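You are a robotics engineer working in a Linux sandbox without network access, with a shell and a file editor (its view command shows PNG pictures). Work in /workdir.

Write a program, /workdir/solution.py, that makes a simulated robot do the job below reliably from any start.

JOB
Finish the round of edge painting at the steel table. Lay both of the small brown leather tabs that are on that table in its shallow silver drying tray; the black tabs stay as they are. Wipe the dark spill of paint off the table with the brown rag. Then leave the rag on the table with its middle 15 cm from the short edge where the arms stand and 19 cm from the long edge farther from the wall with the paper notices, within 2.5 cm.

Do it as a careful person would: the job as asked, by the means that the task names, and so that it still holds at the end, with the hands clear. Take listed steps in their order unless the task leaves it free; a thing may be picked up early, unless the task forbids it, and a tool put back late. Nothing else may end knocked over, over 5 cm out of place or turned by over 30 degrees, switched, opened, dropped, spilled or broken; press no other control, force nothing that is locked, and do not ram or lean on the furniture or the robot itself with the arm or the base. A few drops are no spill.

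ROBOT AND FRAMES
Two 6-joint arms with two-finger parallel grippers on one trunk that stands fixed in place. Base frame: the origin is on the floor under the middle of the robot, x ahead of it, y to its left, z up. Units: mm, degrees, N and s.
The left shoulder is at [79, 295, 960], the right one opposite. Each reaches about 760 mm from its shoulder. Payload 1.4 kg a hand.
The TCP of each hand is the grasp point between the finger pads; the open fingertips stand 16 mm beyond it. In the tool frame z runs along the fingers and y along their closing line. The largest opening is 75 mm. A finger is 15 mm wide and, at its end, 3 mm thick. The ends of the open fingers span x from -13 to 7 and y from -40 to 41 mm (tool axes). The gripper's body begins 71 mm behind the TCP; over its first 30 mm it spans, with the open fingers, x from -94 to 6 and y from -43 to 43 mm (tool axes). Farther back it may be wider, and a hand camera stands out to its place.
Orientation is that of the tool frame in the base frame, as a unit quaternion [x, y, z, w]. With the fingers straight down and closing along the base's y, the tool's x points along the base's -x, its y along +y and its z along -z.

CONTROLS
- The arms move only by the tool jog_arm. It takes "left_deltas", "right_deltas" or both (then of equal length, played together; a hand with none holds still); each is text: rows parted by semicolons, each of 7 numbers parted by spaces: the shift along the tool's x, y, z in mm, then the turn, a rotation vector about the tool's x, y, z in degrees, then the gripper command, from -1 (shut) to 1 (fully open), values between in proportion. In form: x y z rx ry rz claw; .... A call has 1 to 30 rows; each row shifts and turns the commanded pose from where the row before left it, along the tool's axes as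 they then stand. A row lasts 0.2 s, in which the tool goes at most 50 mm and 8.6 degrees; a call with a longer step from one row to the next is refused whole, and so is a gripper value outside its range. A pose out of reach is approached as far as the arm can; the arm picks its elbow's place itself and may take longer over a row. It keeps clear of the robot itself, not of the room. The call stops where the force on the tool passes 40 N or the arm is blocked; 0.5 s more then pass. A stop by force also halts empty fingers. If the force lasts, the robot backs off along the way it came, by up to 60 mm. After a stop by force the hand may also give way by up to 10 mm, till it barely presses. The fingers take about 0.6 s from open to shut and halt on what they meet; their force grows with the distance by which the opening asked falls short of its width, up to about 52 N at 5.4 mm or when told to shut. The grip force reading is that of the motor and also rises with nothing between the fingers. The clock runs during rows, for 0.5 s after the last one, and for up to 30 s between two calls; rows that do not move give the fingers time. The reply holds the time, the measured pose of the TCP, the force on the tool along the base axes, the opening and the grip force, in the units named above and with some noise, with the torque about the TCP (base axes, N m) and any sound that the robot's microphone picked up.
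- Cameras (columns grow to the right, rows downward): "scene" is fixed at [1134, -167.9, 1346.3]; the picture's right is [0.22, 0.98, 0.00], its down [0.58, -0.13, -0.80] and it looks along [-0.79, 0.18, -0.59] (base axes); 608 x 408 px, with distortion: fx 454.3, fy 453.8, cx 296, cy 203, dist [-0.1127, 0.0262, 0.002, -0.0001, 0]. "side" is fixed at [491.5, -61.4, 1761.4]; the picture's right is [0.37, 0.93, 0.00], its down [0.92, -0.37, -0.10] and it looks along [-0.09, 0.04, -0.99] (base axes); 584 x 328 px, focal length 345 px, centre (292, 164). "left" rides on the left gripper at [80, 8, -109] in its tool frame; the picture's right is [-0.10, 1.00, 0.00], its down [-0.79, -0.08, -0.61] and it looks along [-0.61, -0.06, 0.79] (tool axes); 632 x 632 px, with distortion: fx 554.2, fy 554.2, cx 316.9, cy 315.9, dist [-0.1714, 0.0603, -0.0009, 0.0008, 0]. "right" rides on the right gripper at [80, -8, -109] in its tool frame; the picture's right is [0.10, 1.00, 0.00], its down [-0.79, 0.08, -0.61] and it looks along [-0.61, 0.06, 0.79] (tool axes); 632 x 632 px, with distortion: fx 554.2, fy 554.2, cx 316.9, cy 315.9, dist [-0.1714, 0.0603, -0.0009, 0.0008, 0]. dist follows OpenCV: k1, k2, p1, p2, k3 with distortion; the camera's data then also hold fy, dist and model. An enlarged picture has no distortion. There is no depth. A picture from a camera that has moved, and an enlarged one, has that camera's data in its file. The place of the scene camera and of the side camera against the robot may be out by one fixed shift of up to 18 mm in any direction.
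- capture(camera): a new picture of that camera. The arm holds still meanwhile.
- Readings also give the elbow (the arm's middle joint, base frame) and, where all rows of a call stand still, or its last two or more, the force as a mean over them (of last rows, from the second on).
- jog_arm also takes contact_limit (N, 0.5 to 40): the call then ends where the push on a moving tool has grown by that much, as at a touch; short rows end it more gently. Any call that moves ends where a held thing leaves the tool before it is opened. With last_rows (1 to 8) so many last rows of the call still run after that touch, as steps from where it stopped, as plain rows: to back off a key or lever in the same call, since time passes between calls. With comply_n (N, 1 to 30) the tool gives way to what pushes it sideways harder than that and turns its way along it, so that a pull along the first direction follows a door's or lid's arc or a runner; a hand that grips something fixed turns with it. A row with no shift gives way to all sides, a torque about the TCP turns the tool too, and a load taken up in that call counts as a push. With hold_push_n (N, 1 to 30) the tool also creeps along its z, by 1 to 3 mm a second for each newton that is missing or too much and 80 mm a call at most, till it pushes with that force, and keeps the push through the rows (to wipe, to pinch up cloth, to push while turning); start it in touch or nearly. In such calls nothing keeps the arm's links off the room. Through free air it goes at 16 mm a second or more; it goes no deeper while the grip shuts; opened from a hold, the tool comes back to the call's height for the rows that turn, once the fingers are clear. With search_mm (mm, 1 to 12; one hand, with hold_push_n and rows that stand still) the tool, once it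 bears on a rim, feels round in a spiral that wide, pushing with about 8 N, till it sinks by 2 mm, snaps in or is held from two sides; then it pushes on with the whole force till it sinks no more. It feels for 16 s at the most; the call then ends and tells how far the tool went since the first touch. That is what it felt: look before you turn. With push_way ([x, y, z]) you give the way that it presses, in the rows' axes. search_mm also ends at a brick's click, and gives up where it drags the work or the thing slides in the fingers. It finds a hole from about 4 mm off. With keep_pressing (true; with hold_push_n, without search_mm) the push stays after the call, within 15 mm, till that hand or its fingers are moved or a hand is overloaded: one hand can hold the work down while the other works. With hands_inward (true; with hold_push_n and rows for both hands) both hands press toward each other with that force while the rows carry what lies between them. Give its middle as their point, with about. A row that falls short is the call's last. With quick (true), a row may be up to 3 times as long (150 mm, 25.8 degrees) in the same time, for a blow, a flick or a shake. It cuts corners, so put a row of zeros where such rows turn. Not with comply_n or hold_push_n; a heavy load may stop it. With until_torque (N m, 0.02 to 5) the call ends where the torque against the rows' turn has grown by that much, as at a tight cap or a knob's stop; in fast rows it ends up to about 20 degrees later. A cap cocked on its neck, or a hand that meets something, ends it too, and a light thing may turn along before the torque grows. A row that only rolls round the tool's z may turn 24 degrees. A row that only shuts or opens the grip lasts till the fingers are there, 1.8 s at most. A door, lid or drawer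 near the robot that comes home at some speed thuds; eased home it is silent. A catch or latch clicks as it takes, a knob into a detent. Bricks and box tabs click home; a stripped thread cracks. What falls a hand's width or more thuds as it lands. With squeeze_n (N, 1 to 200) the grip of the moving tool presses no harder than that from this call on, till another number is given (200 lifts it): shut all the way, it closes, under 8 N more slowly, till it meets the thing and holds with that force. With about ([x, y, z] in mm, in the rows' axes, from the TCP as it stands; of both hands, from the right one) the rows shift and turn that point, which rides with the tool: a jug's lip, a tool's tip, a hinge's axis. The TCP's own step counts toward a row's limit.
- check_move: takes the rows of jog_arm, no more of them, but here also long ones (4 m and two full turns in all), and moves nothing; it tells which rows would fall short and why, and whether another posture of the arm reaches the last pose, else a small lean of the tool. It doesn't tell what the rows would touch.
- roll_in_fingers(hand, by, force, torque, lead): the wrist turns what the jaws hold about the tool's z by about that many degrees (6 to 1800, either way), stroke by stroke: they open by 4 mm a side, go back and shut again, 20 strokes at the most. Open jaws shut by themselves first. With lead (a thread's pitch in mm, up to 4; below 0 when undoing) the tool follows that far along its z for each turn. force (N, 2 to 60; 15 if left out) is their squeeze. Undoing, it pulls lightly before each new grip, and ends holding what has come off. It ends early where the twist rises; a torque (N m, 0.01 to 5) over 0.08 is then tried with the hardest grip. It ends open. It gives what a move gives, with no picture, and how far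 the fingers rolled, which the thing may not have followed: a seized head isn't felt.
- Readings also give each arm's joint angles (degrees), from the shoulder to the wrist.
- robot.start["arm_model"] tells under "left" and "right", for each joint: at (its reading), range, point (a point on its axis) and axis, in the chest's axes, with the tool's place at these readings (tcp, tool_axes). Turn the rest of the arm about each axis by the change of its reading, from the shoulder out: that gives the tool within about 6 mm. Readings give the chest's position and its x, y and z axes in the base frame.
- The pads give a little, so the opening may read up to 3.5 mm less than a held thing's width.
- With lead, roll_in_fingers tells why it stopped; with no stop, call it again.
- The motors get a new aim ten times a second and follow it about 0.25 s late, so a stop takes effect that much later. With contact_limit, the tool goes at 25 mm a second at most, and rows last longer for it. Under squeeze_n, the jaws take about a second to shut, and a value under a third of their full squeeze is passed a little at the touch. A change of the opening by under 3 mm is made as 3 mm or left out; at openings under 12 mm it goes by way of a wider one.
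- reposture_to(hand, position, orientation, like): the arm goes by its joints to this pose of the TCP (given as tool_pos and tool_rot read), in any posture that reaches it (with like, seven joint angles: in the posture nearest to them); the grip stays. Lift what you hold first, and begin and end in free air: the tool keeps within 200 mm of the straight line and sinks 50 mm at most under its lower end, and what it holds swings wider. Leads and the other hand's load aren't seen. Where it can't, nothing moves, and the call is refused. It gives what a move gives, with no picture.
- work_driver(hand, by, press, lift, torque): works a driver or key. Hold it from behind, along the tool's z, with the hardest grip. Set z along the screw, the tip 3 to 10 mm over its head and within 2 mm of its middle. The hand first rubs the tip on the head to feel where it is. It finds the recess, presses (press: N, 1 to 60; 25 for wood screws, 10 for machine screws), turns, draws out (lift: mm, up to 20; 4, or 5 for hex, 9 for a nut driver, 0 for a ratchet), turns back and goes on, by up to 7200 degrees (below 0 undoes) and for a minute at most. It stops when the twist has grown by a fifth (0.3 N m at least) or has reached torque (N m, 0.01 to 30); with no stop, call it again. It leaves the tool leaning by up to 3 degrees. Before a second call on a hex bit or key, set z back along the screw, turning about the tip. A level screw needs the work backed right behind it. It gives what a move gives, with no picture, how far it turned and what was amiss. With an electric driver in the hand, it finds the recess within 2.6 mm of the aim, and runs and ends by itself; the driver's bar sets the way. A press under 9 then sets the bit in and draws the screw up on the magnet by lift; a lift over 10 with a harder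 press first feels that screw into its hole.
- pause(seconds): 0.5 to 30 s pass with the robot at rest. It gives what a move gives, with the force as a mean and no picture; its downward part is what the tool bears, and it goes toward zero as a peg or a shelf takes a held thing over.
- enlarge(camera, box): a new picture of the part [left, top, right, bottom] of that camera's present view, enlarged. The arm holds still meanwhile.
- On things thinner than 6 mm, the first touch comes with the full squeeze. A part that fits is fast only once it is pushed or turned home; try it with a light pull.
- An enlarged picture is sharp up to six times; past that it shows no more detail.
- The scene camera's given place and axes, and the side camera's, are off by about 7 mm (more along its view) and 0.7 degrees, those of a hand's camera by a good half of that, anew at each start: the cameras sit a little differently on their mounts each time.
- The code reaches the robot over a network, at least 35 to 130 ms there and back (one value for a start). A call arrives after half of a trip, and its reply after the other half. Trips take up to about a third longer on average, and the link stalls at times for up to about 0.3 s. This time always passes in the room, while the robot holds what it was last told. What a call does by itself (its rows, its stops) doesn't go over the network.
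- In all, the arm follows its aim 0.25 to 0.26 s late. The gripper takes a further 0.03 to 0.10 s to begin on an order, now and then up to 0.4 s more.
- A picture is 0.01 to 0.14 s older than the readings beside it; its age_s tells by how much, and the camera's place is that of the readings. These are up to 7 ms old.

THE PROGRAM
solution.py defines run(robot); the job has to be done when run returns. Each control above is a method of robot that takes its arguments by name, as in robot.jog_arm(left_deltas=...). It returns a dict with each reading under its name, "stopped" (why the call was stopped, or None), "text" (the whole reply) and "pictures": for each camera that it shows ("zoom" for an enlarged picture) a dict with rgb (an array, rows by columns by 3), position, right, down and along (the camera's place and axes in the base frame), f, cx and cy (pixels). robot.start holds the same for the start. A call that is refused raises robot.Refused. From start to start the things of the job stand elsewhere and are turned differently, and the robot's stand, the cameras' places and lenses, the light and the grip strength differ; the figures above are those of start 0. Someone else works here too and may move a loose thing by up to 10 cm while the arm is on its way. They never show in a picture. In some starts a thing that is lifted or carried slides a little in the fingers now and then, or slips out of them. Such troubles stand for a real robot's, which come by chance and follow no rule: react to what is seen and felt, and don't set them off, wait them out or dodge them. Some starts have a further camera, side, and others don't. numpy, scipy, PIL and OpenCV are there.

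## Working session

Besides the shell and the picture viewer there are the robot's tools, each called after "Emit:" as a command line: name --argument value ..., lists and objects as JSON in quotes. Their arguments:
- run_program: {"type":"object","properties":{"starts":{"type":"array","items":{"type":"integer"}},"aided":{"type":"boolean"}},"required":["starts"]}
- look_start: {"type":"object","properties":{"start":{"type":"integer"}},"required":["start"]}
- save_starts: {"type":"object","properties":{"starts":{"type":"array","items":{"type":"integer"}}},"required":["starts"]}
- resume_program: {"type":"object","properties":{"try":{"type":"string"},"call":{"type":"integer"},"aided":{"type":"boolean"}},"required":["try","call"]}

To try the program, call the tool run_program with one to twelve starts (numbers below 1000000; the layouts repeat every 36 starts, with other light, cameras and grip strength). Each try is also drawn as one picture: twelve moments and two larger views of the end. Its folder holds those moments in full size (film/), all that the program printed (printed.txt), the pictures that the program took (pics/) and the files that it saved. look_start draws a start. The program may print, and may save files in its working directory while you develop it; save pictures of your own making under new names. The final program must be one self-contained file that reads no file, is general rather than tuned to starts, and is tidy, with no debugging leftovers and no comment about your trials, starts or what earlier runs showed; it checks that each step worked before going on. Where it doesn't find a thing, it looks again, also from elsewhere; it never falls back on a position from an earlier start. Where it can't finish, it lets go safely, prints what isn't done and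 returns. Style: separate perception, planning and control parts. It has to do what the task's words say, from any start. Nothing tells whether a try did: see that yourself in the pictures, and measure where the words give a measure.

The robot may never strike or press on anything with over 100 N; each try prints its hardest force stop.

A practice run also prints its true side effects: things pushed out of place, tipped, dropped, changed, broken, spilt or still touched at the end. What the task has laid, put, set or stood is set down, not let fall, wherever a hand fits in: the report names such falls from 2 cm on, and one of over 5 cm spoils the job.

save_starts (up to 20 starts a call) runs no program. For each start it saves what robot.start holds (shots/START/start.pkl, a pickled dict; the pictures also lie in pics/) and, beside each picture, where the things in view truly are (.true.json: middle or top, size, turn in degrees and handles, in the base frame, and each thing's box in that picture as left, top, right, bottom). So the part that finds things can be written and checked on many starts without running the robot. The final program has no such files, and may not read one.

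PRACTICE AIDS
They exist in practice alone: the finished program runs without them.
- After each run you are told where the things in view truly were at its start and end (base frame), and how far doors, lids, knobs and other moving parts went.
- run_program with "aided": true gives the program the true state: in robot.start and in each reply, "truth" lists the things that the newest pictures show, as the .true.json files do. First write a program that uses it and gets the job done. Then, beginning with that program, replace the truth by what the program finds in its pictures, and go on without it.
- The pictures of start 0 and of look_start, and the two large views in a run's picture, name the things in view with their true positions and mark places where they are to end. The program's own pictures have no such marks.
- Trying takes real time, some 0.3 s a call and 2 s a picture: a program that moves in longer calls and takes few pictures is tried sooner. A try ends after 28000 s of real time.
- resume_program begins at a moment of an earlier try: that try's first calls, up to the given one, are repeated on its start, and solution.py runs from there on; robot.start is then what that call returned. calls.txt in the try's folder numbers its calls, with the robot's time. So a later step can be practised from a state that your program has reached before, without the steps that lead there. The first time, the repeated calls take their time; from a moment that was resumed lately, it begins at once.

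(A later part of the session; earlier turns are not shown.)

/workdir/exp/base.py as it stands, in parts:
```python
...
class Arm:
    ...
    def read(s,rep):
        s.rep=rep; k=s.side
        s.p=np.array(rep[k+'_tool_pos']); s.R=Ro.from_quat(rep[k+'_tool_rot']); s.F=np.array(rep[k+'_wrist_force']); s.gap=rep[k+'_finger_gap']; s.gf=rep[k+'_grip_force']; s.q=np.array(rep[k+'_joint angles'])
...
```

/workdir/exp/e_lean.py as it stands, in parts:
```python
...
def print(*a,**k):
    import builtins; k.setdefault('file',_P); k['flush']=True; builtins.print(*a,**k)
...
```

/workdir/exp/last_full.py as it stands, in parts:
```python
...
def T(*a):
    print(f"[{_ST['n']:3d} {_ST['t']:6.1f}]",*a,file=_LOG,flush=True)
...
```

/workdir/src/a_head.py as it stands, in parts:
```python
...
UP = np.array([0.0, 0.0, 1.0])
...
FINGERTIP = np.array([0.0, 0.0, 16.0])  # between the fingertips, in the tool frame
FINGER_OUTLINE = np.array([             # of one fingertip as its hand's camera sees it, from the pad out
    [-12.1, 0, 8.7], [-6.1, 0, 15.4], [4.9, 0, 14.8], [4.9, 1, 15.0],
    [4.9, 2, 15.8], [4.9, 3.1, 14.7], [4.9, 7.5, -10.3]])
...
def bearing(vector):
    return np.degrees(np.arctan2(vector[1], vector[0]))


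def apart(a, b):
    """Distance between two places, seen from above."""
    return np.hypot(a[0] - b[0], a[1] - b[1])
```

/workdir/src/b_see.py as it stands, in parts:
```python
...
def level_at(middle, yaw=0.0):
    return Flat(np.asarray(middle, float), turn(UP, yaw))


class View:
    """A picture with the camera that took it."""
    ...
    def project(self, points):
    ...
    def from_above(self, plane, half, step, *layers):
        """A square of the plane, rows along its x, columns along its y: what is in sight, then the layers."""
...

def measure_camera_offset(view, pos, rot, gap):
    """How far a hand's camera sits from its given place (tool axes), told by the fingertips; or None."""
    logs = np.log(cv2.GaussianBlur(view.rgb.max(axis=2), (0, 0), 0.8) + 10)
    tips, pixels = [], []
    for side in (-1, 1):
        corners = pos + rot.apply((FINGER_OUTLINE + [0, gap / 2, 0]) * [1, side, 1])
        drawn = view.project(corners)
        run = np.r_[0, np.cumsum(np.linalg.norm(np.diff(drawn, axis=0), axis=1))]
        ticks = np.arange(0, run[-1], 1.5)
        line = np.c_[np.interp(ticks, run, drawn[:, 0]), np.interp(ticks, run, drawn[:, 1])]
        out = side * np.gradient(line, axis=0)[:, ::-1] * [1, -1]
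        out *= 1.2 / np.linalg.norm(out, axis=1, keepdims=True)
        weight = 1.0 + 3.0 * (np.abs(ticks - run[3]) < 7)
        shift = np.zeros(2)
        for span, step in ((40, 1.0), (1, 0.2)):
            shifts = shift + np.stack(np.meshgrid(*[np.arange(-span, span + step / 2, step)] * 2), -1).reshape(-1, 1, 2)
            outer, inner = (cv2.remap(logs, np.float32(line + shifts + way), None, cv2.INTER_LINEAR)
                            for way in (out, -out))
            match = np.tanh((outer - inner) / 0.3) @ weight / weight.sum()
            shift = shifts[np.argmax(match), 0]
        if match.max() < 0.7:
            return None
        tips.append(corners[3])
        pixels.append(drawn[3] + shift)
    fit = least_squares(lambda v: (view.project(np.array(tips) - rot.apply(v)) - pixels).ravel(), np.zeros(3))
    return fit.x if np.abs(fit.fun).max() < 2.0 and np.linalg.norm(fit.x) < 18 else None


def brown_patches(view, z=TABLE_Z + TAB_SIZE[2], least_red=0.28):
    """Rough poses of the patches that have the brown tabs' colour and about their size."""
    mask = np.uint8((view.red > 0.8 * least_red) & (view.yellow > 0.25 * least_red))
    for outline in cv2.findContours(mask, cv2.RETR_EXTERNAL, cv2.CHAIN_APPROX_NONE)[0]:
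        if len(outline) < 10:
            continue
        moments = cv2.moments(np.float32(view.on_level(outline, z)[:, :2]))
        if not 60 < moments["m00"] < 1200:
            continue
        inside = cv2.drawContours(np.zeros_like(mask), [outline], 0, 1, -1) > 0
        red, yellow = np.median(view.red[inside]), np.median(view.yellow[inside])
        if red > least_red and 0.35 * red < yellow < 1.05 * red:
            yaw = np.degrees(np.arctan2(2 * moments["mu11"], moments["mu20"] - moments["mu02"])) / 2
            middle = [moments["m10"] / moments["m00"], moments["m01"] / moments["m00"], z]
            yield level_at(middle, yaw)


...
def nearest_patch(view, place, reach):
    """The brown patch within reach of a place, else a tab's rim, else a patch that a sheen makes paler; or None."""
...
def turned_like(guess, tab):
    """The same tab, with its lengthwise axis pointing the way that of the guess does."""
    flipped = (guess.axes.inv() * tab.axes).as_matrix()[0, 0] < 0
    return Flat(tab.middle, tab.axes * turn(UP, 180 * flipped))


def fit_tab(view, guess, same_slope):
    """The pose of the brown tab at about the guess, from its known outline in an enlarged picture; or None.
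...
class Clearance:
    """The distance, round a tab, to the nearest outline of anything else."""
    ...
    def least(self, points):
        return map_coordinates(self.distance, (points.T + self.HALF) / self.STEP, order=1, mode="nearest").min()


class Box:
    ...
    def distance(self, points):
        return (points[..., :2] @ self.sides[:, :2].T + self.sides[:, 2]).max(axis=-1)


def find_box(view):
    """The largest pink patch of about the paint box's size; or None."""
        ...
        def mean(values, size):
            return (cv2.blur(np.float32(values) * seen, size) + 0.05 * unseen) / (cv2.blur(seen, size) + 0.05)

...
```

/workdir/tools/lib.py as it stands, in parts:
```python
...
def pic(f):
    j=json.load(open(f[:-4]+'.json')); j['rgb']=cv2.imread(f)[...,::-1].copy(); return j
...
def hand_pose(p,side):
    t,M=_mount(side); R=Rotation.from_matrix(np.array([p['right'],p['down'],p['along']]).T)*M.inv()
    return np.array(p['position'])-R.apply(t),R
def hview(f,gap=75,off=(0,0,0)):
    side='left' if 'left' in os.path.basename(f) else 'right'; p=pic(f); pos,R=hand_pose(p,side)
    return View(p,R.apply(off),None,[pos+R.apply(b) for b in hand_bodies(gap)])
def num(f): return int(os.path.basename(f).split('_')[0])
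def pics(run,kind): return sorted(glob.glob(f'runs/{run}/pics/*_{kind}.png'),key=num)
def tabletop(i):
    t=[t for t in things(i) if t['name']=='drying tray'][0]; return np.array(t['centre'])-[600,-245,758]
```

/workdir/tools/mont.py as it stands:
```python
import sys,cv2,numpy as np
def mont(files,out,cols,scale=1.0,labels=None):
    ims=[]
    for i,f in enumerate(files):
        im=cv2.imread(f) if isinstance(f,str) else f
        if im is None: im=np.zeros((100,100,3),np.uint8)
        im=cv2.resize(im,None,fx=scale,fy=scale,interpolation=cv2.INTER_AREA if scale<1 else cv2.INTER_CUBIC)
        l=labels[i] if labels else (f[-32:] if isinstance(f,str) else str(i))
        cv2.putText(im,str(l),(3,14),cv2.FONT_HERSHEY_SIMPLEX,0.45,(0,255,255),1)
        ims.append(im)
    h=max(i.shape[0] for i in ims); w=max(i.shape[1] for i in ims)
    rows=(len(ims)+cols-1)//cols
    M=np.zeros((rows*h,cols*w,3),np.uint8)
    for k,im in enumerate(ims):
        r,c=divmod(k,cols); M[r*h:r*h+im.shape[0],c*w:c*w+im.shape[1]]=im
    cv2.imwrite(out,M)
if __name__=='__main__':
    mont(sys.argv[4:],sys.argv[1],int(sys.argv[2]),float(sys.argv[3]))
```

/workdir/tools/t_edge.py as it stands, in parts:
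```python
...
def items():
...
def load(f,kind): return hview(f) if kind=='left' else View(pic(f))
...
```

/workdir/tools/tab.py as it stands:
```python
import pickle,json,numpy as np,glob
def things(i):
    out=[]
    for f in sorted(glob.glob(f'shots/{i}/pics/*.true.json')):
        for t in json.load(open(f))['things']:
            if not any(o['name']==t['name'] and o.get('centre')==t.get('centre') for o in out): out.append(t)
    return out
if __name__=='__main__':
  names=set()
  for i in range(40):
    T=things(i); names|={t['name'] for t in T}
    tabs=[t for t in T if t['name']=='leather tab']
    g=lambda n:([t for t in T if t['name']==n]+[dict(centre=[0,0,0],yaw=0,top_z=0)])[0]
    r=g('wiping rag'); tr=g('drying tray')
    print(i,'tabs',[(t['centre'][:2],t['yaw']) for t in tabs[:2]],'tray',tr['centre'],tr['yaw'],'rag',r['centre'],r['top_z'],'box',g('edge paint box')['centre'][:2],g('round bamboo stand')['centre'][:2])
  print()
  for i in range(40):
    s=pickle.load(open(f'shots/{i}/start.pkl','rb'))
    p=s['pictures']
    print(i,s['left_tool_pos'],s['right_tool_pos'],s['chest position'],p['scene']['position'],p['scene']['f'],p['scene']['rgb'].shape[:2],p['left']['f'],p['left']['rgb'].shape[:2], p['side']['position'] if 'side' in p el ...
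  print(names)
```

```bash
cd /workdir; cat > /tmp/a.py <<'E'
exec(open('/workdir/tools/lib.py').read())
r='063_start10221'
prev=None; ims=[];lab=[]
for f in pics(r,'right'):
    pos,R=hand_pose(pic(f),'right')
    if prev is not None and np.linalg.norm(pos-prev)<1: continue
    prev=pos
    v=hview(f); b=find_box(v)
    print(os.path.basename(f),pos,'yaw',round(bearing(R.apply([0,1,0]))),'lean',round(np.degrees(np.arccos(-R.apply(UP)[2]))), None if b is None else (b.middle,int(b.area)), None if b is None else round(float(b.distance(np.array([392,-85,0.]))),1))
E
python3 /tmp/a.py; grep -c check_move runs/063_start10221/calls.txt; awk '{printf "%s ",substr($4,1,2)}' runs/063_start10221/calls.txt | head -c 1200
```

```text
000_right.png [ 367.36 -142.2   941.36] yaw 90 lean 1 (array([ 380.  , -172.34,  750.  ]), 13655) 33.2
007_right.png [ 516.56 -221.1   937.44] yaw 99 lean 13 None None
013_right.png [ 565.84 -250.27  840.55] yaw 96 lean 19 None None
020_right.png [350.5  -26.69 953.24] yaw 133 lean 1 None None
026_right.png [425.35   2.69 857.2 ] yaw 130 lean 6 None None
038_right.png [ 534.77 -251.09  946.19] yaw 96 lean 12 None None
040_right.png [ 536.01 -250.74  946.46] yaw 96 lean 12 None None
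051_right.png [ 381.83 -142.8   973.2 ] yaw 117 lean 4 None None
057_right.png [424.32  -0.19 825.88] yaw -177 lean 5 None None
071_right.png [420.02   3.07 786.29] yaw -176 lean 5 None None
096_right.png [417.88   0.35 800.76] yaw -176 lean 4 None None
135_right.png [ 515.9  -255.12  934.47] yaw 96 lean 10 None None
141_right.png [ 506.86 -254.73  935.04] yaw 96 lean 9 None None
147_right.png [ 480.7  -281.88  941.41] yaw 93 lean 3 None None
155_right.png [ 558.23 -284.46  922.76] yaw 92 lean 21 None None
162_right.png [ 463.98 -162.84  938.61] yaw 109 lean 9 None None
167_right.png [393.37 -83.85 859.85] yaw 123 lean 5 None None
174_right.png [ 377.24 -140.88  970.96] yaw 117 lean 3 (array([ 398.62, -165.14,  750.  ]), 9101) 33.0
180_right.png [ 506.71 -252.87  943.76] yaw 96 lean 11 None None
186_right.png [358.63 -96.14 942.95] yaw 124 lean 4 None None
191_right.png [391.19 -73.71 853.17] yaw 124 lean 4 None None
198_right.png [ 378.9  -140.2   972.55] yaw 117 lean 4 None None
204_right.png [ 507.96 -251.77  945.52] yaw 97 lean 11 None None
210_right.png [359.62 -97.48 945.98] yaw 124 lean 4 None None
215_right.png [389.21 -75.94 858.1 ] yaw 124 lean 5 None None
222_right.png [ 378.12 -143.28  969.73] yaw 117 lean 3 (array([ 398.1, -165.5,  750. ]), 9174) 33.0
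228_right.png [ 505.93 -252.55  944.78] yaw 96 lean 11 None None
234_right.png [358.14 -94.79 946.35] yaw 124 lean 4 None None
239_right.png [388.33 -73.98 857.55] yaw 124 lean 4 None None
245_right.png [ 378.31 -139.87  972.52] yaw 117 lean 3 None None
252_right.png [ 507.73 -251.33  943.55] yaw 96 lean 11 None None
257_right.png [359.43 -94.76 941.8 ] yaw 124 lean 4 None None
262_right.png [387.05 -74.42 854.52] yaw 124 lean 5 None None
269_right.png [ 376.77 -140.16  969.71] yaw 117 lean 3 (array([ 398.66, -164.71,  750.  ]), 9120) 33.0
275_right.png [ 509.85 -253.51  944.1 ] yaw 96 lean 11 None None
280_right.png [358.45 -95.49 939.6 ] yaw 124 lean 4 None None
286_right.png [388.58 -73.71 854.58] yaw 124 lean 4 None None
292_right.png [ 376.4  -141.71  970.07] yaw 117 lean 3 (array([ 397.81, -165.07,  750.  ]), 9278) 33.0
297_right.png [393.69 -74.08 821.21] yaw 94 lean 7 None None
313_right.png [387.18 -77.11 776.91] yaw 94 lean 8 None None
335_right.png [384.08 -78.11 800.33] yaw 95 lean 9 None None
352_right.png [ 624.73 -247.03  808.31] yaw 95 lean 23 None None
374_right.png [ 511.29 -251.71  933.29] yaw 96 lean 10 None None
95
jo ca ch ch ch jo ca pa ca ch jo ca pa ca jo ch jo ca pa ca ch ch jo ca pa ca en ca pa ca en ch ch jo ca pa ca pa ca ch ch jo ca ca ch jo ca pa ca ch jo ca pa ca en jo jo jo jo jo jo jo jo ca pa ca en jo jo jo jo jo jo jo jo jo jo jo jo jo jo jo jo jo jo ca pa ca ch ch ch ch ch ch ch jo ca jo jo jo jo jo jo jo jo jo jo jo jo jo jo jo jo jo jo ch ch jo ca pa ca ch ch jo ca pa ca ch jo ca pa ca ch ch ch ch jo ca pa ca ch ch jo ca pa ca ch jo ca pa ca en ch jo ca pa ca ch ch jo ca pa ca ch jo ca pa ca ch jo ca pa ca en ch jo ca pa ca ch ch jo ca pa ca ch jo ca pa ca ch jo ca pa ca en ch jo ca pa ca ch ch jo ca pa ca ch jo ca pa ca ch jo ca pa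 ca en ch jo ca pa ca ch ch jo ca pa ca ch jo ca pa ca ch jo ca pa ca en ch jo ca pa ca ch ch jo ca pa ca ch jo ca pa ca ch jo ca pa ca en ch jo ca pa ca ch jo ca pa ca pa ca en jo jo jo jo jo jo jo jo jo ca pa ca en jo jo jo jo jo jo jo jo jo jo jo jo jo jo jo jo ca pa ca ch ch ch ch ch ch ch ch ch ch jo ca ca ca pa ca jo jo jo jo jo jo jo jo jo jo jo jo jo jo jo ch ch jo ca pa ca jo ca ch jo ca pa ca ca pa ca ch jo ca pa ca ch jo ca pa ca ch jo ca pa ca jo jo jo jo jo jo jo jo jo jo jo jo jo ch jo ch jo ch jo ch jo ch jo ch jo ch jo ch jo ch jo 
```

```bash
cd /workdir; cat > /tmp/a.py <<'E'
exec(open('/workdir/tools/lib.py').read())
r='runs/063_start10221/pics/'
ims=[];lab=[]
for f in ['051_right','174_right','292_right']+[os.path.basename(x)[:-4] for x in pics('063_start10221','scene')[1:2]]:
    v=hview(r+f+'.png') if 'right' in f else View(pic(r+f+'.png'))
    plane = level_at(np.array([370,-170,808.]))
    ins,rgb,red,yellow=v.from_above(plane,130,0.65,v.rgb,v.red,v.yellow)
    im=np.uint8(rgb[...,::-1]).copy(); m=np.uint8(ins&(red>0.4)&(yellow<-0.1))
    b=find_box(v); print(f,v.cast,None if b is None else (b.middle,b.area,b.distance(np.array([392,-85,0.]))), 'red/yellow on pink',np.percentile(red[red>0.4],[10,50,90]),np.percentile(yellow[red>0.4],[10,50,90]))
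    im2=im.copy(); im2[m>0]=(0,255,0); ims+= [im,im2]; lab+=[f,'mask']
mont(ims,'view/m.png',4,1.0,lab)
E
python3 /tmp/a.py
```

```text
051_right [ 0.01 -0.02] None red/yellow on pink [0.57 0.81 0.89] [-0.47 -0.41 -0.28]
174_right [ 0.01 -0.03] (array([ 398.62, -165.14,  750.  ]), 9101.999999999998, np.float64(33.0)) red/yellow on pink [0.55 0.81 0.93] [-0.5  -0.41 -0.27]
292_right [ 0.01 -0.03] (array([ 397.81, -165.07,  750.  ]), 9278.000000000002, np.float64(33.0)) red/yellow on pink [0.54 0.81 0.93] [-0.5  -0.41 -0.28]
002_scene [0.01 0.01] (array([ 404.75, -127.67,  750.  ]), 19136.0, np.float64(-24.628906164666034)) red/yellow on pink [0.52 0.79 1.1 ] [-0.68 -0.43 -0.25]
```

View /workdir/view/m.png

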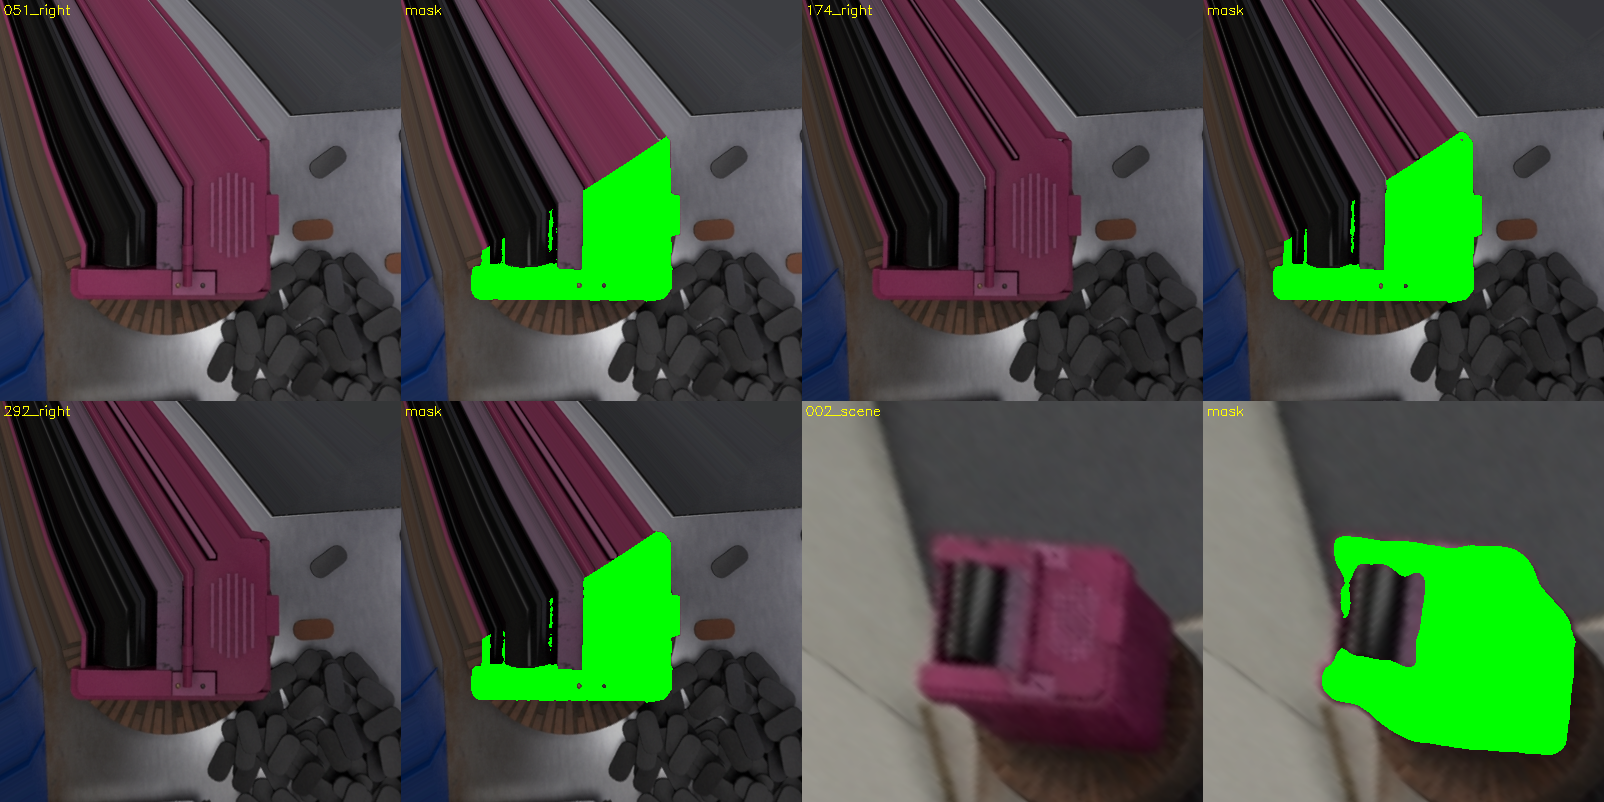

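```bash
cd /workdir; cat > tools/heap.py <<'E'
exec(open('/workdir/tools/lib.py').read())
rows=[]
for pre in sys.argv[1:]:
  for r in sorted(glob.glob(f'runs/{pre}_*')):
    n=int(r.split('start')[1])%36; T=things(n); t0=T[0]; off=tabletop(n)
    rel=np.array(t0['centre'])-off
    fs=sorted(glob.glob(r+'/film/*.png')); a,b=(cv2.imread(f).astype(np.float32) for f in (fs[0],fs[-1]))
    if a.shape!=b.shape: continue
    col=lambda im:(im[...,2]-im[...,0]>14)&(im[...,2]-im[...,1]>10)
    brown=np.uint8(col(a)&~col(b)&(a[...,2]>1.2*a[...,1])&(a[...,1]>1.12*a[...,0])&(a[...,2]>110))
    k,lab,st,cen=cv2.connectedComponentsWithStats(brown)
    tabs=[i for i in range(1,k) if 12<st[i,4]<200]
    near=np.zeros(brown.shape,np.uint8)
    # tabs: small brown blobs whose surroundings hold little other brown
    for i in tabs:
        m=np.zeros_like(near); cv2.circle(m,tuple(np.int32(cen[i])),26,1,-1)
        if (col(a)&~col(b)&(m>0)).sum()<260: near|=m
    skip=cv2.dilate(np.uint8(col(a)|col(b)),np.ones((5,5),np.uint8))>0
    d=np.abs(a-b).mean(axis=2); ch=((d>14)&(near>0)&~skip).sum()
    # grip width of the picks at the first tab
    yaws=[]
    for f in pics(r[5:],'right'):
        pos,R=hand_pose(pic(f),'right') if False else hand_pose({**json.load(open(f[:-4]+'.json'))},'right')
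        if pos[2]<795 and apart(pos,t0['centre'])<20: yaws.append(int((bearing(R.apply([0,1,0]))-t0['yaw'])%180))
    kind='' if not yaws else ('sides' if 45<yaws[-1]<135 else 'ends')
    print(r[5:],n,'tab',rel[:2],t0['yaw'],kind,len(yaws)//2,'changed',ch)
E
python3 tools/heap.py 051 055 056 061 062 063 | sort -k5,8 | column -t; diff exp/src_ctx3/c_plan.py src/c_plan.py | grep -n -i -E "along|spot|shift" | head -30
```

```text
28:<         return abs(along) < 2.5 and abs(across) < 1.1
30:>         return abs(along) < 1.8 and abs(across) < 1.1
48:<         (room_a, a), (room_b, b) = (finger_room(clearance, along * slide + way * width / 2, way, along)
50:<         pinch = Pinch(yaw, along * slide + out * (a - b) / 2, width + a + b, width,
59:>     (room_a, a), (room_b, b) = (finger_room(clearance, way * width / 2, way, along) for way in (out, -out))
98:> def free_spots_in(tray, laid, shoulder):
99:>     """Spots on the tray's floor, away from the tabs that lie there: one on its middle line, then a nearer one."""
101:>         spots = [tray.to_base([x, y, 2 - TRAY_SIZE[2]]) for x, y in offsets]
102:>         return max(spots, key=lambda spot: min([60] + [apart(spot, tray.to_base(tab)) for tab in laid])
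103:>                    - 0.2 * apart(spot, shoulder))
105:< def free_spot_in(tray, laid, shoulder):
106:<     """A spot on the tray's floor, on its middle line, away from the tabs that lie there."""
107:<     spots = [tray.to_base([x, 0, 2 - TRAY_SIZE[2]]) for x in range(-40, 41, 10)]
108:<     return max(spots, key=lambda spot: min([45] + [apart(spot, tray.to_base(tab)) for tab in laid])
109:<                - 0.1 * apart(spot, shoulder))
135:<     """The shift that brings the rag to its place, from several cameras' measures, the surest first; or None."""
137:>     """The shift that brings the rag to its place; None unless most measures of each edge, two at least, agree."""
147:<         shift += heading(way) * (distances[agree[agree.sum(axis=1).argmax()]].mean() - wanted)
149:>         shift += heading(way) * (np.mean(agreeing) - wanted)bash: column: command not found
```

```bash
cd /workdir; python3 tools/heap.py 051 055 056 061 062 063 > /tmp/heap.txt; grep -E "\[ ?392\. +-85\. ?\] -90" /tmp/heap.txt | awk '{print $1,$2,$(NF-3),$(NF-2),$NF}' | sort -k3,3 -k5,5n | tr '\n' ';'; echo; echo; grep -v -E "\[ ?392\. +-85\. ?\] -90" /tmp/heap.txt | sort -k2,2n | cut -c5- ; sed -n 28,62p exp/src_ctx3/c_plan.py; cat exp/e_pop.py | head -40
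```

```text
051_start2036 20 ends 1 0;055_start3024 0 ends 2 0;056_start4046 14 ends 1 0;061_start4046 14 ends 1 0;062_start7334 26 ends 1 0;056_start4054 22 ends 1 3;056_start4048 16 ends 1 112;062_start8222 14 ends 2 266;051_start2035 19 ends 2 327;063_start10221 33 ends 1 369;051_start2038 22 ends 1 371;061_start4045 13 ends 1 512;063_start9000 0 ends 1 576;051_start2040 24 ends 1 939;063_start9888 24 ends 1 1373;062_start7112 20 ends 1 1498;056_start4045 13 ends 1 1794;061_start4052 20 ends 1 1840;056_start4052 20 ends 1 1930;051_start2033 17 sides 2 0;051_start2037 21 sides 1 0;056_start4049 17 sides 1 0;056_start4053 21 sides 1 0;061_start4049 17 sides 1 0;063_start9777 21 sides 1 0;063_start9999 27 sides 1 0;055_start3026 2 sides 1 1;051_start2032 16 sides 1 2;062_start7556 32 sides 1 4;063_start10110 30 sides 1 19;055_start3030 6 sides 1 44;063_start9444 12 sides 2 171;062_start7445 29 sides 1 190;056_start4055 23 sides 1 402;061_start4044 12 sides 1 591;051_start2041 25 sides 1 675;051_start1021 13 sides 1 753;063_start9222 6 sides 1 812;061_start5040 0 sides 1 999;062_start7001 17 sides 2 1110;062_start7778 2 sides 1 1216;056_start4044 12 sides 2 1294;062_start7667 35 sides 1 1411;051_start2039 23 sides 1 1523;056_start4051 19 sides 1 1909;062_start7223 23 sides 1 2085;

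start3025 1 tab [373. -80.] -57.0 sides 1 changed 38
start3027 3 tab [379. -85.] 94.0 sides 1 changed 40
start9111 3 tab [379. -85.] 94.0 sides 1 changed 322
start3028 4 tab [368. -76.] -73.0 ends 1 changed 1107
start1013 5 tab [367. -85.] -106.0 sides 1 changed 177
start3029 5 tab [367. -85.] -106.0 sides 1 changed 724
start7889 5 tab [367. -85.] -106.0 sides 1 changed 217
start3031 7 tab [372. -85.] 171.0 sides 2 changed 7
start3032 8 tab [369. -74.] 62.0 sides 1 changed 0
start8000 8 tab [369. -74.] 62.0 sides 1 changed 73
start3033 9 tab [372. -81.] -72.0 sides 1 changed 61
start5049 9 tab [372. -81.] -72.0 sides 1 changed 254
start9333 9 tab [372. -81.] -72.0 sides 1 changed 0
start3034 10 tab [374. -74.] 59.0 sides 1 changed 2800
start3035 11 tab [378. -84.] -94.0 sides 1 changed 0
start8111 11 tab [378. -84.] -94.0 sides 1 changed 746
start4047 15 tab [374. -87.] 134.0 ends 1 changed 225
start4047 15 tab [374. -87.] 134.0 sides 1 changed 352
start9555 15 tab [374. -87.] 134.0 ends 1 changed 189
start2034 18 tab [373. -75.] -168.0 sides 1 changed 0
start4050 18 tab [373. -75.] -168.0 sides 1 changed 1
start9666 18 tab [373. -75.] -168.0 sides 1 changed 0


def pinch_axes(tab, yaw):
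    """Axes for a hand that is turned by yaw against a tab: y along the closing line, z as upright as that allows."""
    y = tab.axes.apply(heading(yaw + 90))
    x = heading(bearing(y) - 90)
    return Rotation.from_matrix(np.array([x, y, np.cross(x, y)]).T)


@dataclass
class Pinch:
    """A way to take a tab."""
    yaw: float          # of the hand against the tab
    spot: np.ndarray    # of the middle between the fingertips, in the tab's axes
    gap: float
    width: float        # of the tab between the fingers
    margin: float
    lean: float = 0.0

    def way_down(self, tab):
        return pinch_axes(tab, self.yaw).apply(-UP)

    def slant(self, tab):
        """The angle between the ends of the fingers and the tab's face."""
        x, _, z = pinch_axes(tab, self.yaw).inv().apply(tab.normal)
        return self.lean + np.degrees(np.arctan2(x, z))

    def pose(self, tab, height):
        """The tool's pose with the fingertips this high over the tab's face. Aslant, their lower corners take it."""
        rot = pinch_axes(tab, self.yaw) * hand_rot(0, self.lean)
        corner = FINGERTIP + [np.clip(self.slant(tab) / 4, -8, 3), 0, 0]
        return tab.to_base(self.spot) - height * self.way_down(tab) - rot.apply(corner), rot

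    def is_over(self, tab, pos):
        along, across, _ = pinch_axes(tab, self.yaw).inv().apply(pos - self.pose(tab, 0)[0])
def run(robot):
    r=Spy(robot)
    arm=Arm(r,'right')
    def snap(tag):
        rep=r.capture(camera='right'); 
        print(tag,arm.tip,arm.gap,[ (t['centre'],t['yaw'],t['tilt']) for t in rep.get('truth',[]) if t['name']=='leather tab'][:1])
    arm.aim_gap=23.5
    snap('start')
    for k in range(3):
        arm.shift(4*UP,step=2); print(k,arm.tip)
    arm.set_gap(0,squeeze_n=3); snap('closed'); r.enlarge(camera='right',box=[230,150,430,350])
    arm.set_gap(0); snap('closed'); r.enlarge(camera='right',box=[230,150,430,350])
    arm.shift(30*UP,step=6); snap('up'); r.enlarge(camera='right',box=[230,150,430,350])
    for s in (5,8,12,20,30,50):
        arm.set_gap(0,squeeze_n=s); snap(s); 
    r.enlarge(camera='right',box=[230,150,430,350])
```

```bash
cd /workdir; cat > /tmp/a.py <<'E'
exec(open('/workdir/tools/lib.py').read())
def room(clearance,start,out,along,lo,hi):
    best = (-np.inf, 0.0)
    for distance in np.arange(2.0, 4.1, 0.5):
        swept = np.array([start + out * d + along * s for d in np.arange(1.0, distance + 3.6, 0.5) for s in np.linspace(lo,hi, 15)])
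        best = max(best, (min(distance, 3.0, clearance.least(swept)) - 0.05 * abs(distance - 3.0), distance))
    return best[0]
ims=[];lab=[]
for r in ['063_start9222','062_start7223','062_start7445','063_start9444','062_start7001','063_start9777','063_start9999','062_start7667']:
    n=int(r.split('start')[1])%36; c=np.array(things(n)[0]['centre'],float)
    rights=pics(r,'right')
    for z in pics(r,'zoom'):
        f=[x for x in rights if num(x)<num(z)][-1]; pos,R=hand_pose(pic(f),'right')
        if not(800<pos[2]<835 and apart(pos,c)<25): continue
        v=hview(f,31); e=View(pic(z),0.0,v.cast)
        p=nearest_patch(v,c,30); tab=fit_tab(e,p,False)
        tab=turned_like(level_at(c,bearing(R.apply([-1,0,0]))),tab)
        C=Clearance(v,tab)
        print(r,os.path.basename(z),'yaw',round(bearing(tab.axes.apply([1,0,0]))),*[' '.join(f"{min(room(C,np.array([s,w*8.]),np.array([0,w]),np.array([1,0]),-5.5,hi) for w in(1,-1)):.1f}" for s in range(-6,8))+' |' for hi in (5.5,9)])
        ins,rgb=v.from_above(tab,36,0.25,v.rgb); im=np.uint8(rgb[...,::-1]).copy(); im[C.edges]=(0,255,0); ims.append(im); lab.append(r[4:]); break
mont(ims,'view/m.png',4,1.35,lab)
E
python3 /tmp/a.py
```

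```text
063_start9222 062_zoom.png yaw 88 0.0 0.0 0.0 0.0 0.0 0.0 0.0 0.0 0.0 0.0 0.2 0.6 1.2 1.7 | 0.0 0.0 0.0 0.0 0.0 0.0 0.0 0.0 0.0 0.0 0.2 0.6 1.2 1.7 |
062_start7223 204_zoom.png yaw 91 0.0 0.0 0.0 0.0 0.0 0.0 0.0 0.0 0.0 0.0 0.2 0.8 1.7 1.7 | 0.0 0.0 0.0 0.0 0.0 0.0 0.0 0.0 0.0 0.0 0.2 0.8 1.7 1.7 |
062_start7445 198_zoom.png yaw 93 0.0 0.0 0.0 0.0 0.0 0.0 0.0 0.0 0.0 0.0 0.5 1.5 1.7 1.7 | 0.0 0.0 0.0 0.0 0.0 0.0 0.1 0.0 0.0 0.0 0.5 1.5 1.7 1.7 |
063_start9444 185_zoom.png yaw 92 0.0 0.0 0.0 0.0 0.0 0.0 0.0 0.0 0.7 0.7 1.0 1.0 0.9 1.3 | 0.0 0.0 0.0 0.0 0.0 0.0 0.0 0.0 0.7 0.7 1.0 1.0 0.9 1.3 |
062_start7001 179_zoom.png yaw 88 0.0 0.0 0.0 0.0 0.0 0.0 0.0 0.2 0.2 0.2 0.2 0.6 1.5 1.7 | 0.0 0.0 0.0 0.0 0.0 0.0 0.0 0.2 0.2 0.2 0.2 0.6 1.5 1.7 |
063_start9777 215_zoom.png yaw 88 0.0 0.0 0.0 0.0 0.0 0.0 0.0 0.0 0.0 0.2 0.2 0.6 1.4 1.7 | 0.0 0.0 0.0 0.0 0.0 0.0 0.0 0.1 0.2 0.2 0.2 0.6 1.4 1.7 |
063_start9999 209_zoom.png yaw 90 0.0 0.0 0.0 0.0 0.0 0.0 0.0 0.0 0.0 0.0 0.2 0.6 1.4 1.7 | 0.0 0.0 0.0 0.0 0.0 0.0 0.0 0.0 0.0 0.0 0.2 0.6 1.4 1.7 |
062_start7667 210_zoom.png yaw 93 0.0 0.0 0.0 0.0 0.0 0.0 0.0 0.1 0.2 0.2 0.2 0.7 1.2 1.7 | 0.0 0.0 0.0 0.0 0.0 0.0 0.0 0.1 0.2 0.2 0.2 0.7 1.2 1.7 |
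```

View /workdir/view/m.png

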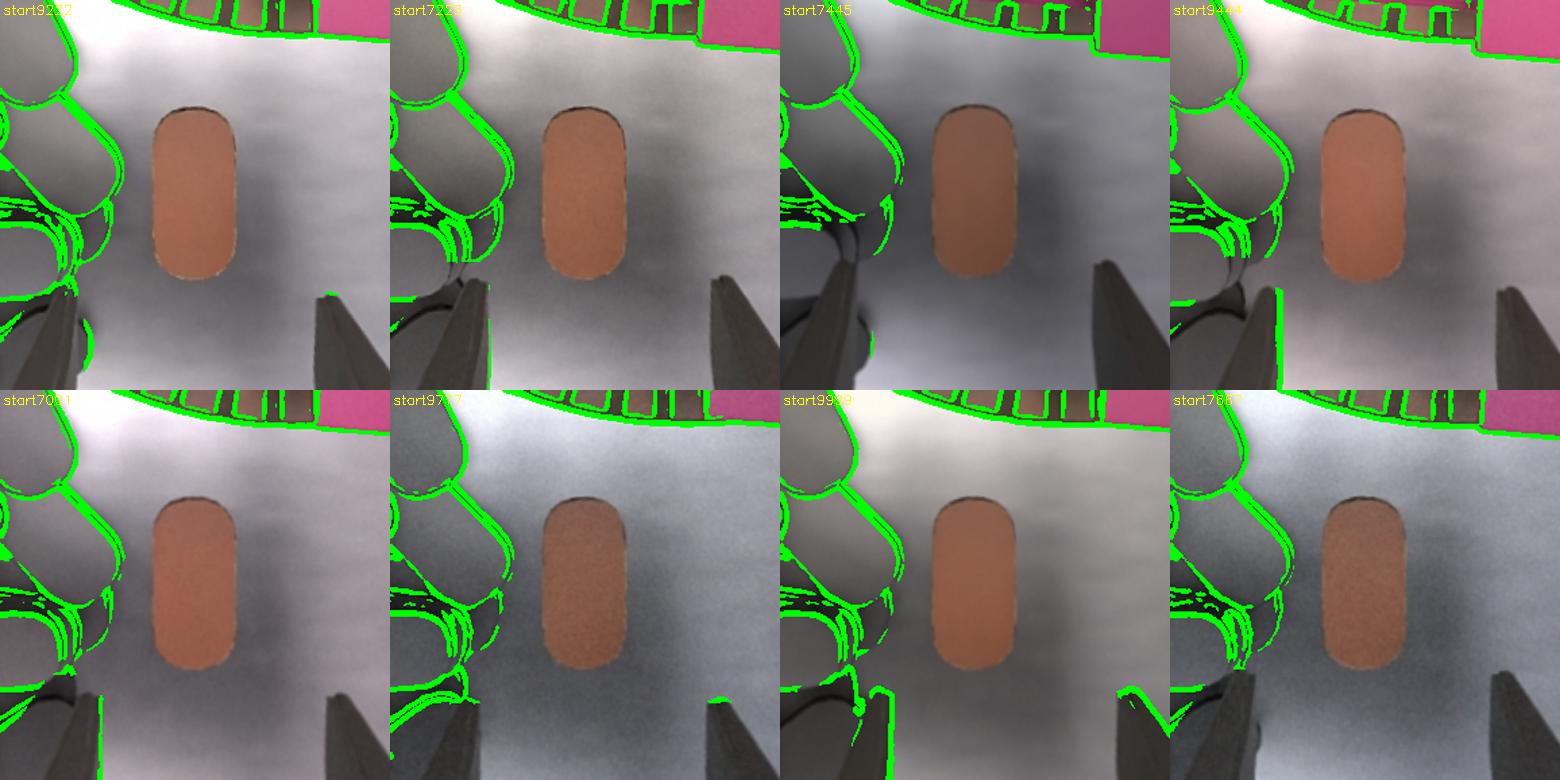

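```bash
cd /workdir; cat > /tmp/a.py <<'E'
exec(open('/workdir/tools/lib.py').read())
for t in things(0):
    if t['name'] in('edge paint box','pink paint box flap','round bamboo stand'): print({k:v for k,v in t.items() if k!='box'})
for r in ['062_start7112','062_start7334','062_start8222','063_start9000','063_start10221','063_start9888']:
    n=int(r.split('start')[1])%36; c=np.array(things(n)[0]['centre'],float)
    for f in pics(r,'right'):
        pos,R=hand_pose(json.load(open(f[:-4]+'.json')),'right')
        if pos[2]<795 and apart(pos,c)<25: last=f,pos,R
    print(r,last[0][-14:],last[1]-c,last[2].apply(UP))
    if r=='063_start9000': keep=last[0]
im=[]
for r in ['063_start9000']:
    v=hview(keep,37); ims=[cv2.imread(keep)]
    f=[f for f in pics(r,'right') if find_box(hview(f)) is not None and num(f)>5][0]; v=hview(f)
    ins,rgb=v.from_above(level_at([370,-140,808]),100,0.32,v.rgb); ims.append(np.uint8(rgb[...,::-1]).copy())
mont(ims,'view/m.png',2,1.0)
E
python3 /tmp/a.py
```

```text
{'name': 'pink paint box flap', 'centre': [364.0, -152.0, 807.0], 'handles': [[366.0, -126.0, 807.0]], 'moves': 'turns', 'axis': [1.0, -0.08, 0.0], 'pivot': [361.0, -183.0, 809.0], 'now': -0.0, 'shut_open': [0.0, 115.0]}
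{'name': 'edge paint box', 'centre': [360.0, -194.0, 788.0], 'size': [130.0, 110.0, 40.0], 'yaw': -95.0, 'tilt': 0, 'foot_top_z': [768.0, 808.0]}
{'name': 'round bamboo stand', 'centre': [374.0, -199.0, 759.0], 'size': [163.0, 163.0, 18.0], 'yaw': -90.0, 'tilt': 0, 'foot_top_z': [750.0, 768.0]}
062_start7112 /208_right.png [ 0.14  5.01 27.17] [-0.19  0.08 -0.98]
062_start7334 /198_right.png [-1.27  4.82 28.94] [-0.17  0.01 -0.99]
062_start8222 /229_right.png [-3.39  3.07 22.37] [-0.18 -0.03 -0.98]
063_start9000 /187_right.png [-3.71  4.78 25.49] [-0.08  0.04 -1.  ]
063_start10221 /315_right.png [-4.71  7.99 25.82] [-0.13 -0.01 -0.99]
063_start9888 1009_right.png [ 0.62  3.57 26.54] [-0.17  0.05 -0.98]
```

View /workdir/view/m.png

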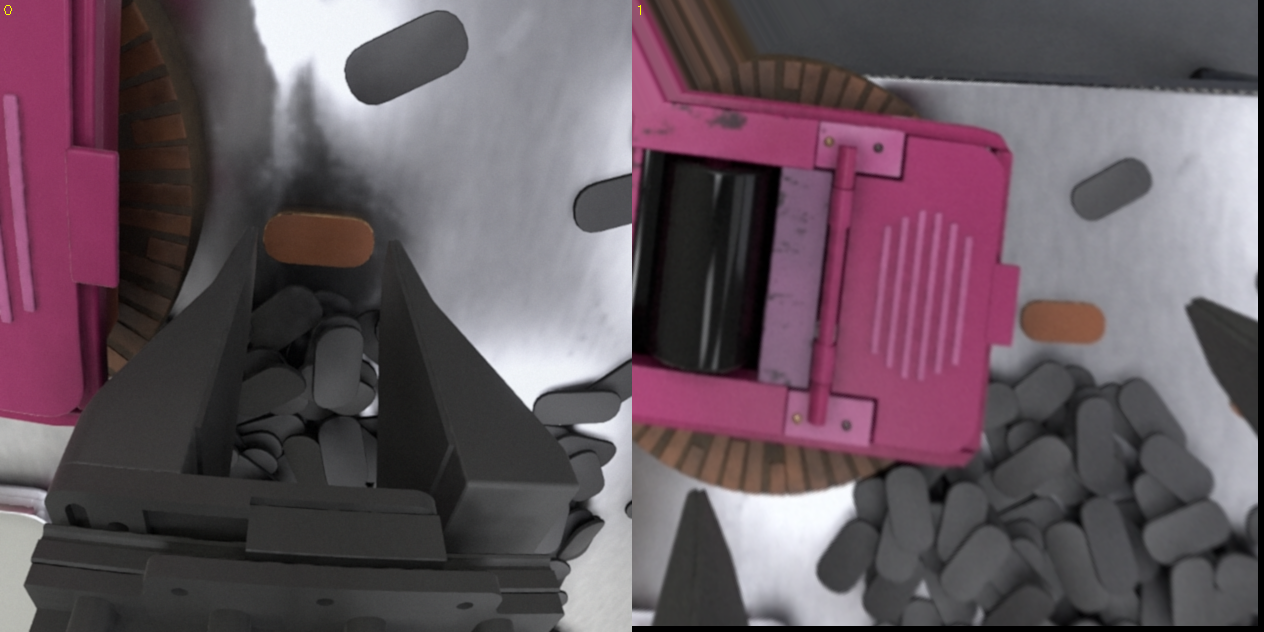

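```bash
cd /workdir; mkdir -p exp/src_062 && cp src/*.py exp/src_062/; python3 - <<'E'
p='src/b_see.py'; s=open(p).read()
a=s.index('def measure_camera_offset'); b=s.index('def brown_patches')
new='''def finger_edges(view, pos, rot, gap):
    """Points along both fingertips' outlines, the way out of them in the picture, and how much each point counts."""
    edges = []
    for side in (-1, 1):
        corners = pos + rot.apply((FINGER_OUTLINE + [0, gap / 2, 0]) * [1, side, 1])
        run = np.r_[0, np.cumsum(np.linalg.norm(np.diff(view.project(corners), axis=0), axis=1))]
        ticks = np.linspace(0, run[-1], 64)
        points = np.array([np.interp(ticks, run, values) for values in corners.T]).T
        out = side * np.gradient(view.project(points), axis=0)[:, ::-1] * [1, -1]
        weight = 1.0 + 3.0 * (np.abs(ticks - run[3]) < 7)
        edges.append((points, out / np.linalg.norm(out, axis=1, keepdims=True), weight / weight.sum()))
    return edges


def measure_camera_offset(view, pos, rot, gap):
    """How far a hand's camera sits from its given place (tool axes), told by the dark fingertips; or None."""
    logs = np.log(cv2.GaussianBlur(view.rgb.max(axis=2), (0, 0), 0.8) + 10)
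    to_tips = pos + rot.apply(FINGERTIP) - view.origin
    axes = np.array([view.axes[0], view.axes[1], 4 * to_tips / np.linalg.norm(to_tips)])
    offset = np.zeros(3)
    for steps, step, width in (((24, 24, 5), 0.6, 3.0), ((8, 8, 8), 0.2, 1.5), ((5, 5, 5), 0.05, 1.2)):
        grid = np.stack(np.meshgrid(*[np.arange(-count, count + 1) for count in steps]), -1).reshape(-1, 3)
        offsets = offset + step * grid @ axes
        matches = []
        for points, out, weight in finger_edges(view, pos - offset, rot, gap):
            line = view.project(points + offset - offsets[:, None])
            outer, inner = (cv2.remap(logs, np.float32(line + way * out), None, cv2.INTER_LINEAR)
                            for way in (width, -width))
            matches.append(np.tanh((outer - inner) / 0.6) @ weight)
        best = np.sum(matches, axis=0).argmax()
        offset = offsets[best]
    return rot.inv().apply(offset) if min(match[best] for match in matches) > 0.6 else None


'''
open(p,'w').write(s[:a]+new+s[b:])
E
cat > tools/caltest.py <<'E'
import sys
src=open('/workdir/exp/src_062/b_see.py').read()
exec(open('/workdir/tools/lib.py').read())
exec(src[src.index('def measure_camera_offset'):src.index('def brown_patches')].replace('measure_camera_offset','old_cal'))
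code=open('/workdir/src/b_see.py').read(); code=code[code.index('def measure_camera_offset'):code.index('def brown_patches')]
exec(code.replace('measure_camera_offset','new_cal').replace("return rot.inv().apply(offset) if min(match[best] for match in matches) > 0.6 else None","return rot.inv().apply(offset), min(match[best] for match in matches)"))
import time
from multiprocessing import Pool
def one(r):
    n=int(r.split('start')[1])%36; off=tabletop(n); out=[]
    for side in ('right','left'):
        fs=[]
        for f in pics(r[5:],side)[1:]:
            pos,R=hand_pose(json.load(open(f[:-4]+'.json')),side)
            if side=='left' or (805<pos[2]<850 and apart(pos-off,[560,-245])<60): fs.append((f,pos,R))
        if not fs: continue
        f,pos,R=fs[1 if side=='right' else 2]; t=time.time()
        gaps=[45] if side=='right' else [75]
        if side=='right' and '9888' in r: gaps=[35]
        g=gaps[0]; v=hview(f,g); o=old_cal(v,pos,R,g); nw,m=new_cal(v,pos,R,g)
        out.append(f"{side} old {o} new {nw} m {m:.2f}")
    return r[5:]+' '+' | '.join(out)+f' {time.time()-t:.1f}s'
np.set_printoptions(precision=1)
with Pool(4) as P:
    for l in P.map(one,[r for pre in sys.argv[1:] for r in sorted(glob.glob(f'runs/{pre}_*'))]): print(l)
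E
python3 tools/caltest.py 062 063
```

```text
062_start7001 right old [-1.6 -1.4  1.2] new [-1.5 -1.4  1.2] m 0.72 | left old [-0.8  3.   7.7] new [-1.  3.  8.] m 0.61 1.0s
062_start7112 right old [-5.1 -6.1  7.2] new [-5.  -6.   7.4] m 0.73 | left old [ 6.  -0.6 -1.9] new [ 5.6 -0.6 -1.5] m 0.47 1.1s
062_start7223 right old [-3.6 -1.   3.9] new [-3.5 -1.   4. ] m 0.84 | left old [-3.1  1.9 12.2] new [-3.2  1.9 12.6] m 0.52 1.2s
062_start7334 right old [ 2.2 -0.2 -2.2] new [ 2.2 -0.2 -2.1] m 0.86 | left old [-2.6 -2.5 -3.1] new [-2.4 -2.4 -3.3] m 0.42 1.1s
062_start7445 right old [-1.2 -0.2  5.6] new [-1.2 -0.2  5.6] m 0.80 | left old [-5.1 -2.   3.4] new [-5.  -2.   3.3] m 0.64 1.4s
062_start7556 right old [ 4.2 -1.4 -3.7] new [ 4.1 -1.4 -4. ] m 0.79 | left old [-2.6 -2.  -0.6] new [-2.4 -2.  -0.7] m 0.49 1.1s
062_start7667 right old [-3.  -0.6 -0.4] new [-2.9 -0.6 -0.4] m 0.82 | left old [ 3.1  2.1 -2.3] new [ 3.1  2.1 -2.5] m 0.60 0.9s
062_start7778 right old [-1.7 -1.6  8.2] new [-1.7 -1.6  8.4] m 0.62 | left old [ 3.1  0.4 -2.3] new [ 3.1  0.4 -2.6] m 0.55 1.1s
062_start7889 right old [ 1.  -0.5 -2.3] new [ 1.  -0.5 -2.4] m 0.88 | left old [-4.9 -1.6  3.2] new [-4.6 -1.6  3.2] m 0.51 1.0s
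062_start8000 right old [ 1.3 -5.  -2.4] new [ 1.3 -5.  -2.7] m 0.62 | left old [-1.9  1.8 -3.3] new [-1.7  1.8 -3.7] m 0.56 1.0s
062_start8111 right old [ 1.9  2.3 -3. ] new [ 2.   2.3 -3.5] m 0.82 | left old [2.1 1.2 3.7] new [1.9 1.1 3.8] m 0.48 1.2s
062_start8222 right old [ 3.  -4.   0.9] new [ 2.6 -4.   1.3] m 0.84 | left old [-0.7  1.6  0.1] new [-0.6  1.6  0.1] m 0.54 1.1s
063_start10110 right old [1.7 2.5 1.4] new [1.5 2.5 1.5] m 0.75 | left old None new [0.6 3.7 1.2] m 0.48 1.2s
063_start10221 right old [ 2.7 -1.9 -1.1] new [ 2.6 -1.9 -1.1] m 0.85 | left old [-2.5  2.3  5.1] new [-2.5  2.3  5.3] m 0.60 1.3s
063_start9000 right old [-3.2 -1.7 -3.6] new [-2.9 -1.7 -4.1] m 0.73 | left old [-1.8 -4.8  0.1] new [-1.4 -4.8 -0.4] m 0.45 1.2s
063_start9111 right old [0.8 0.5 0.2] new [ 0.9  0.5 -0.1] m 0.79 | left old [-1.5 -2.1  7.8] new [-1.6 -2.1  8.2] m 0.62 1.1s
063_start9222 right old [-6.1 -0.8  3.9] new [-5.8 -0.8  3.7] m 0.80 | left old [ 4.3 -1.5 -1. ] new [ 4.1 -1.4 -1. ] m 0.54 1.3s
063_start9333 right old [5.9 1.6 1.6] new [5.6 1.7 1.9] m 0.78 | left old [-4.   0.3 -1.3] new [-3.7  0.3 -1.6] m 0.53 1.3s
063_start9444 right old [-0.6 -1.4  2.3] new [-0.5 -1.5  2.2] m 0.81 | left old [-1.4  5.2 -3.9] new [-1.3  5.2 -4.4] m 0.55 0.7s
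063_start9555 right old [-2.5 -0.6  4.3] new [-2.3 -0.6  4.1] m 0.71 | left old [ 6.2 -1.5 -1. ] new [ 5.9 -1.5 -0.9] m 0.59 1.0s
063_start9666 right old [-1.2 -2.5 -1. ] new [-1.1 -2.5 -1.2] m 0.80 | left old [-7.2 -3.6  2.2] new [-6.6 -3.6  1.7] m 0.52 1.2s
063_start9777 right old [-4.5 -0.5  0.6] new [-4.2 -0.6  0.3] m 0.81 | left old [ 3.2 -1.6 -6.9] new [ 3.3 -1.5 -7.4] m 0.72 0.5s
063_start9888 right old None new [  8.5 -10.4  -9. ] m 0.01 | left old [ 0.7  4.3 -2.9] new [ 0.6  4.3 -3. ] m 0.56 1.2s
063_start9999 right old [-3.5 -6.4  0.9] new [-3.3 -6.4  0.7] m 0.65 | left old [-0.3  0.7  4. ] new [-0.4  0.6  4.3] m 0.51 0.5s
```

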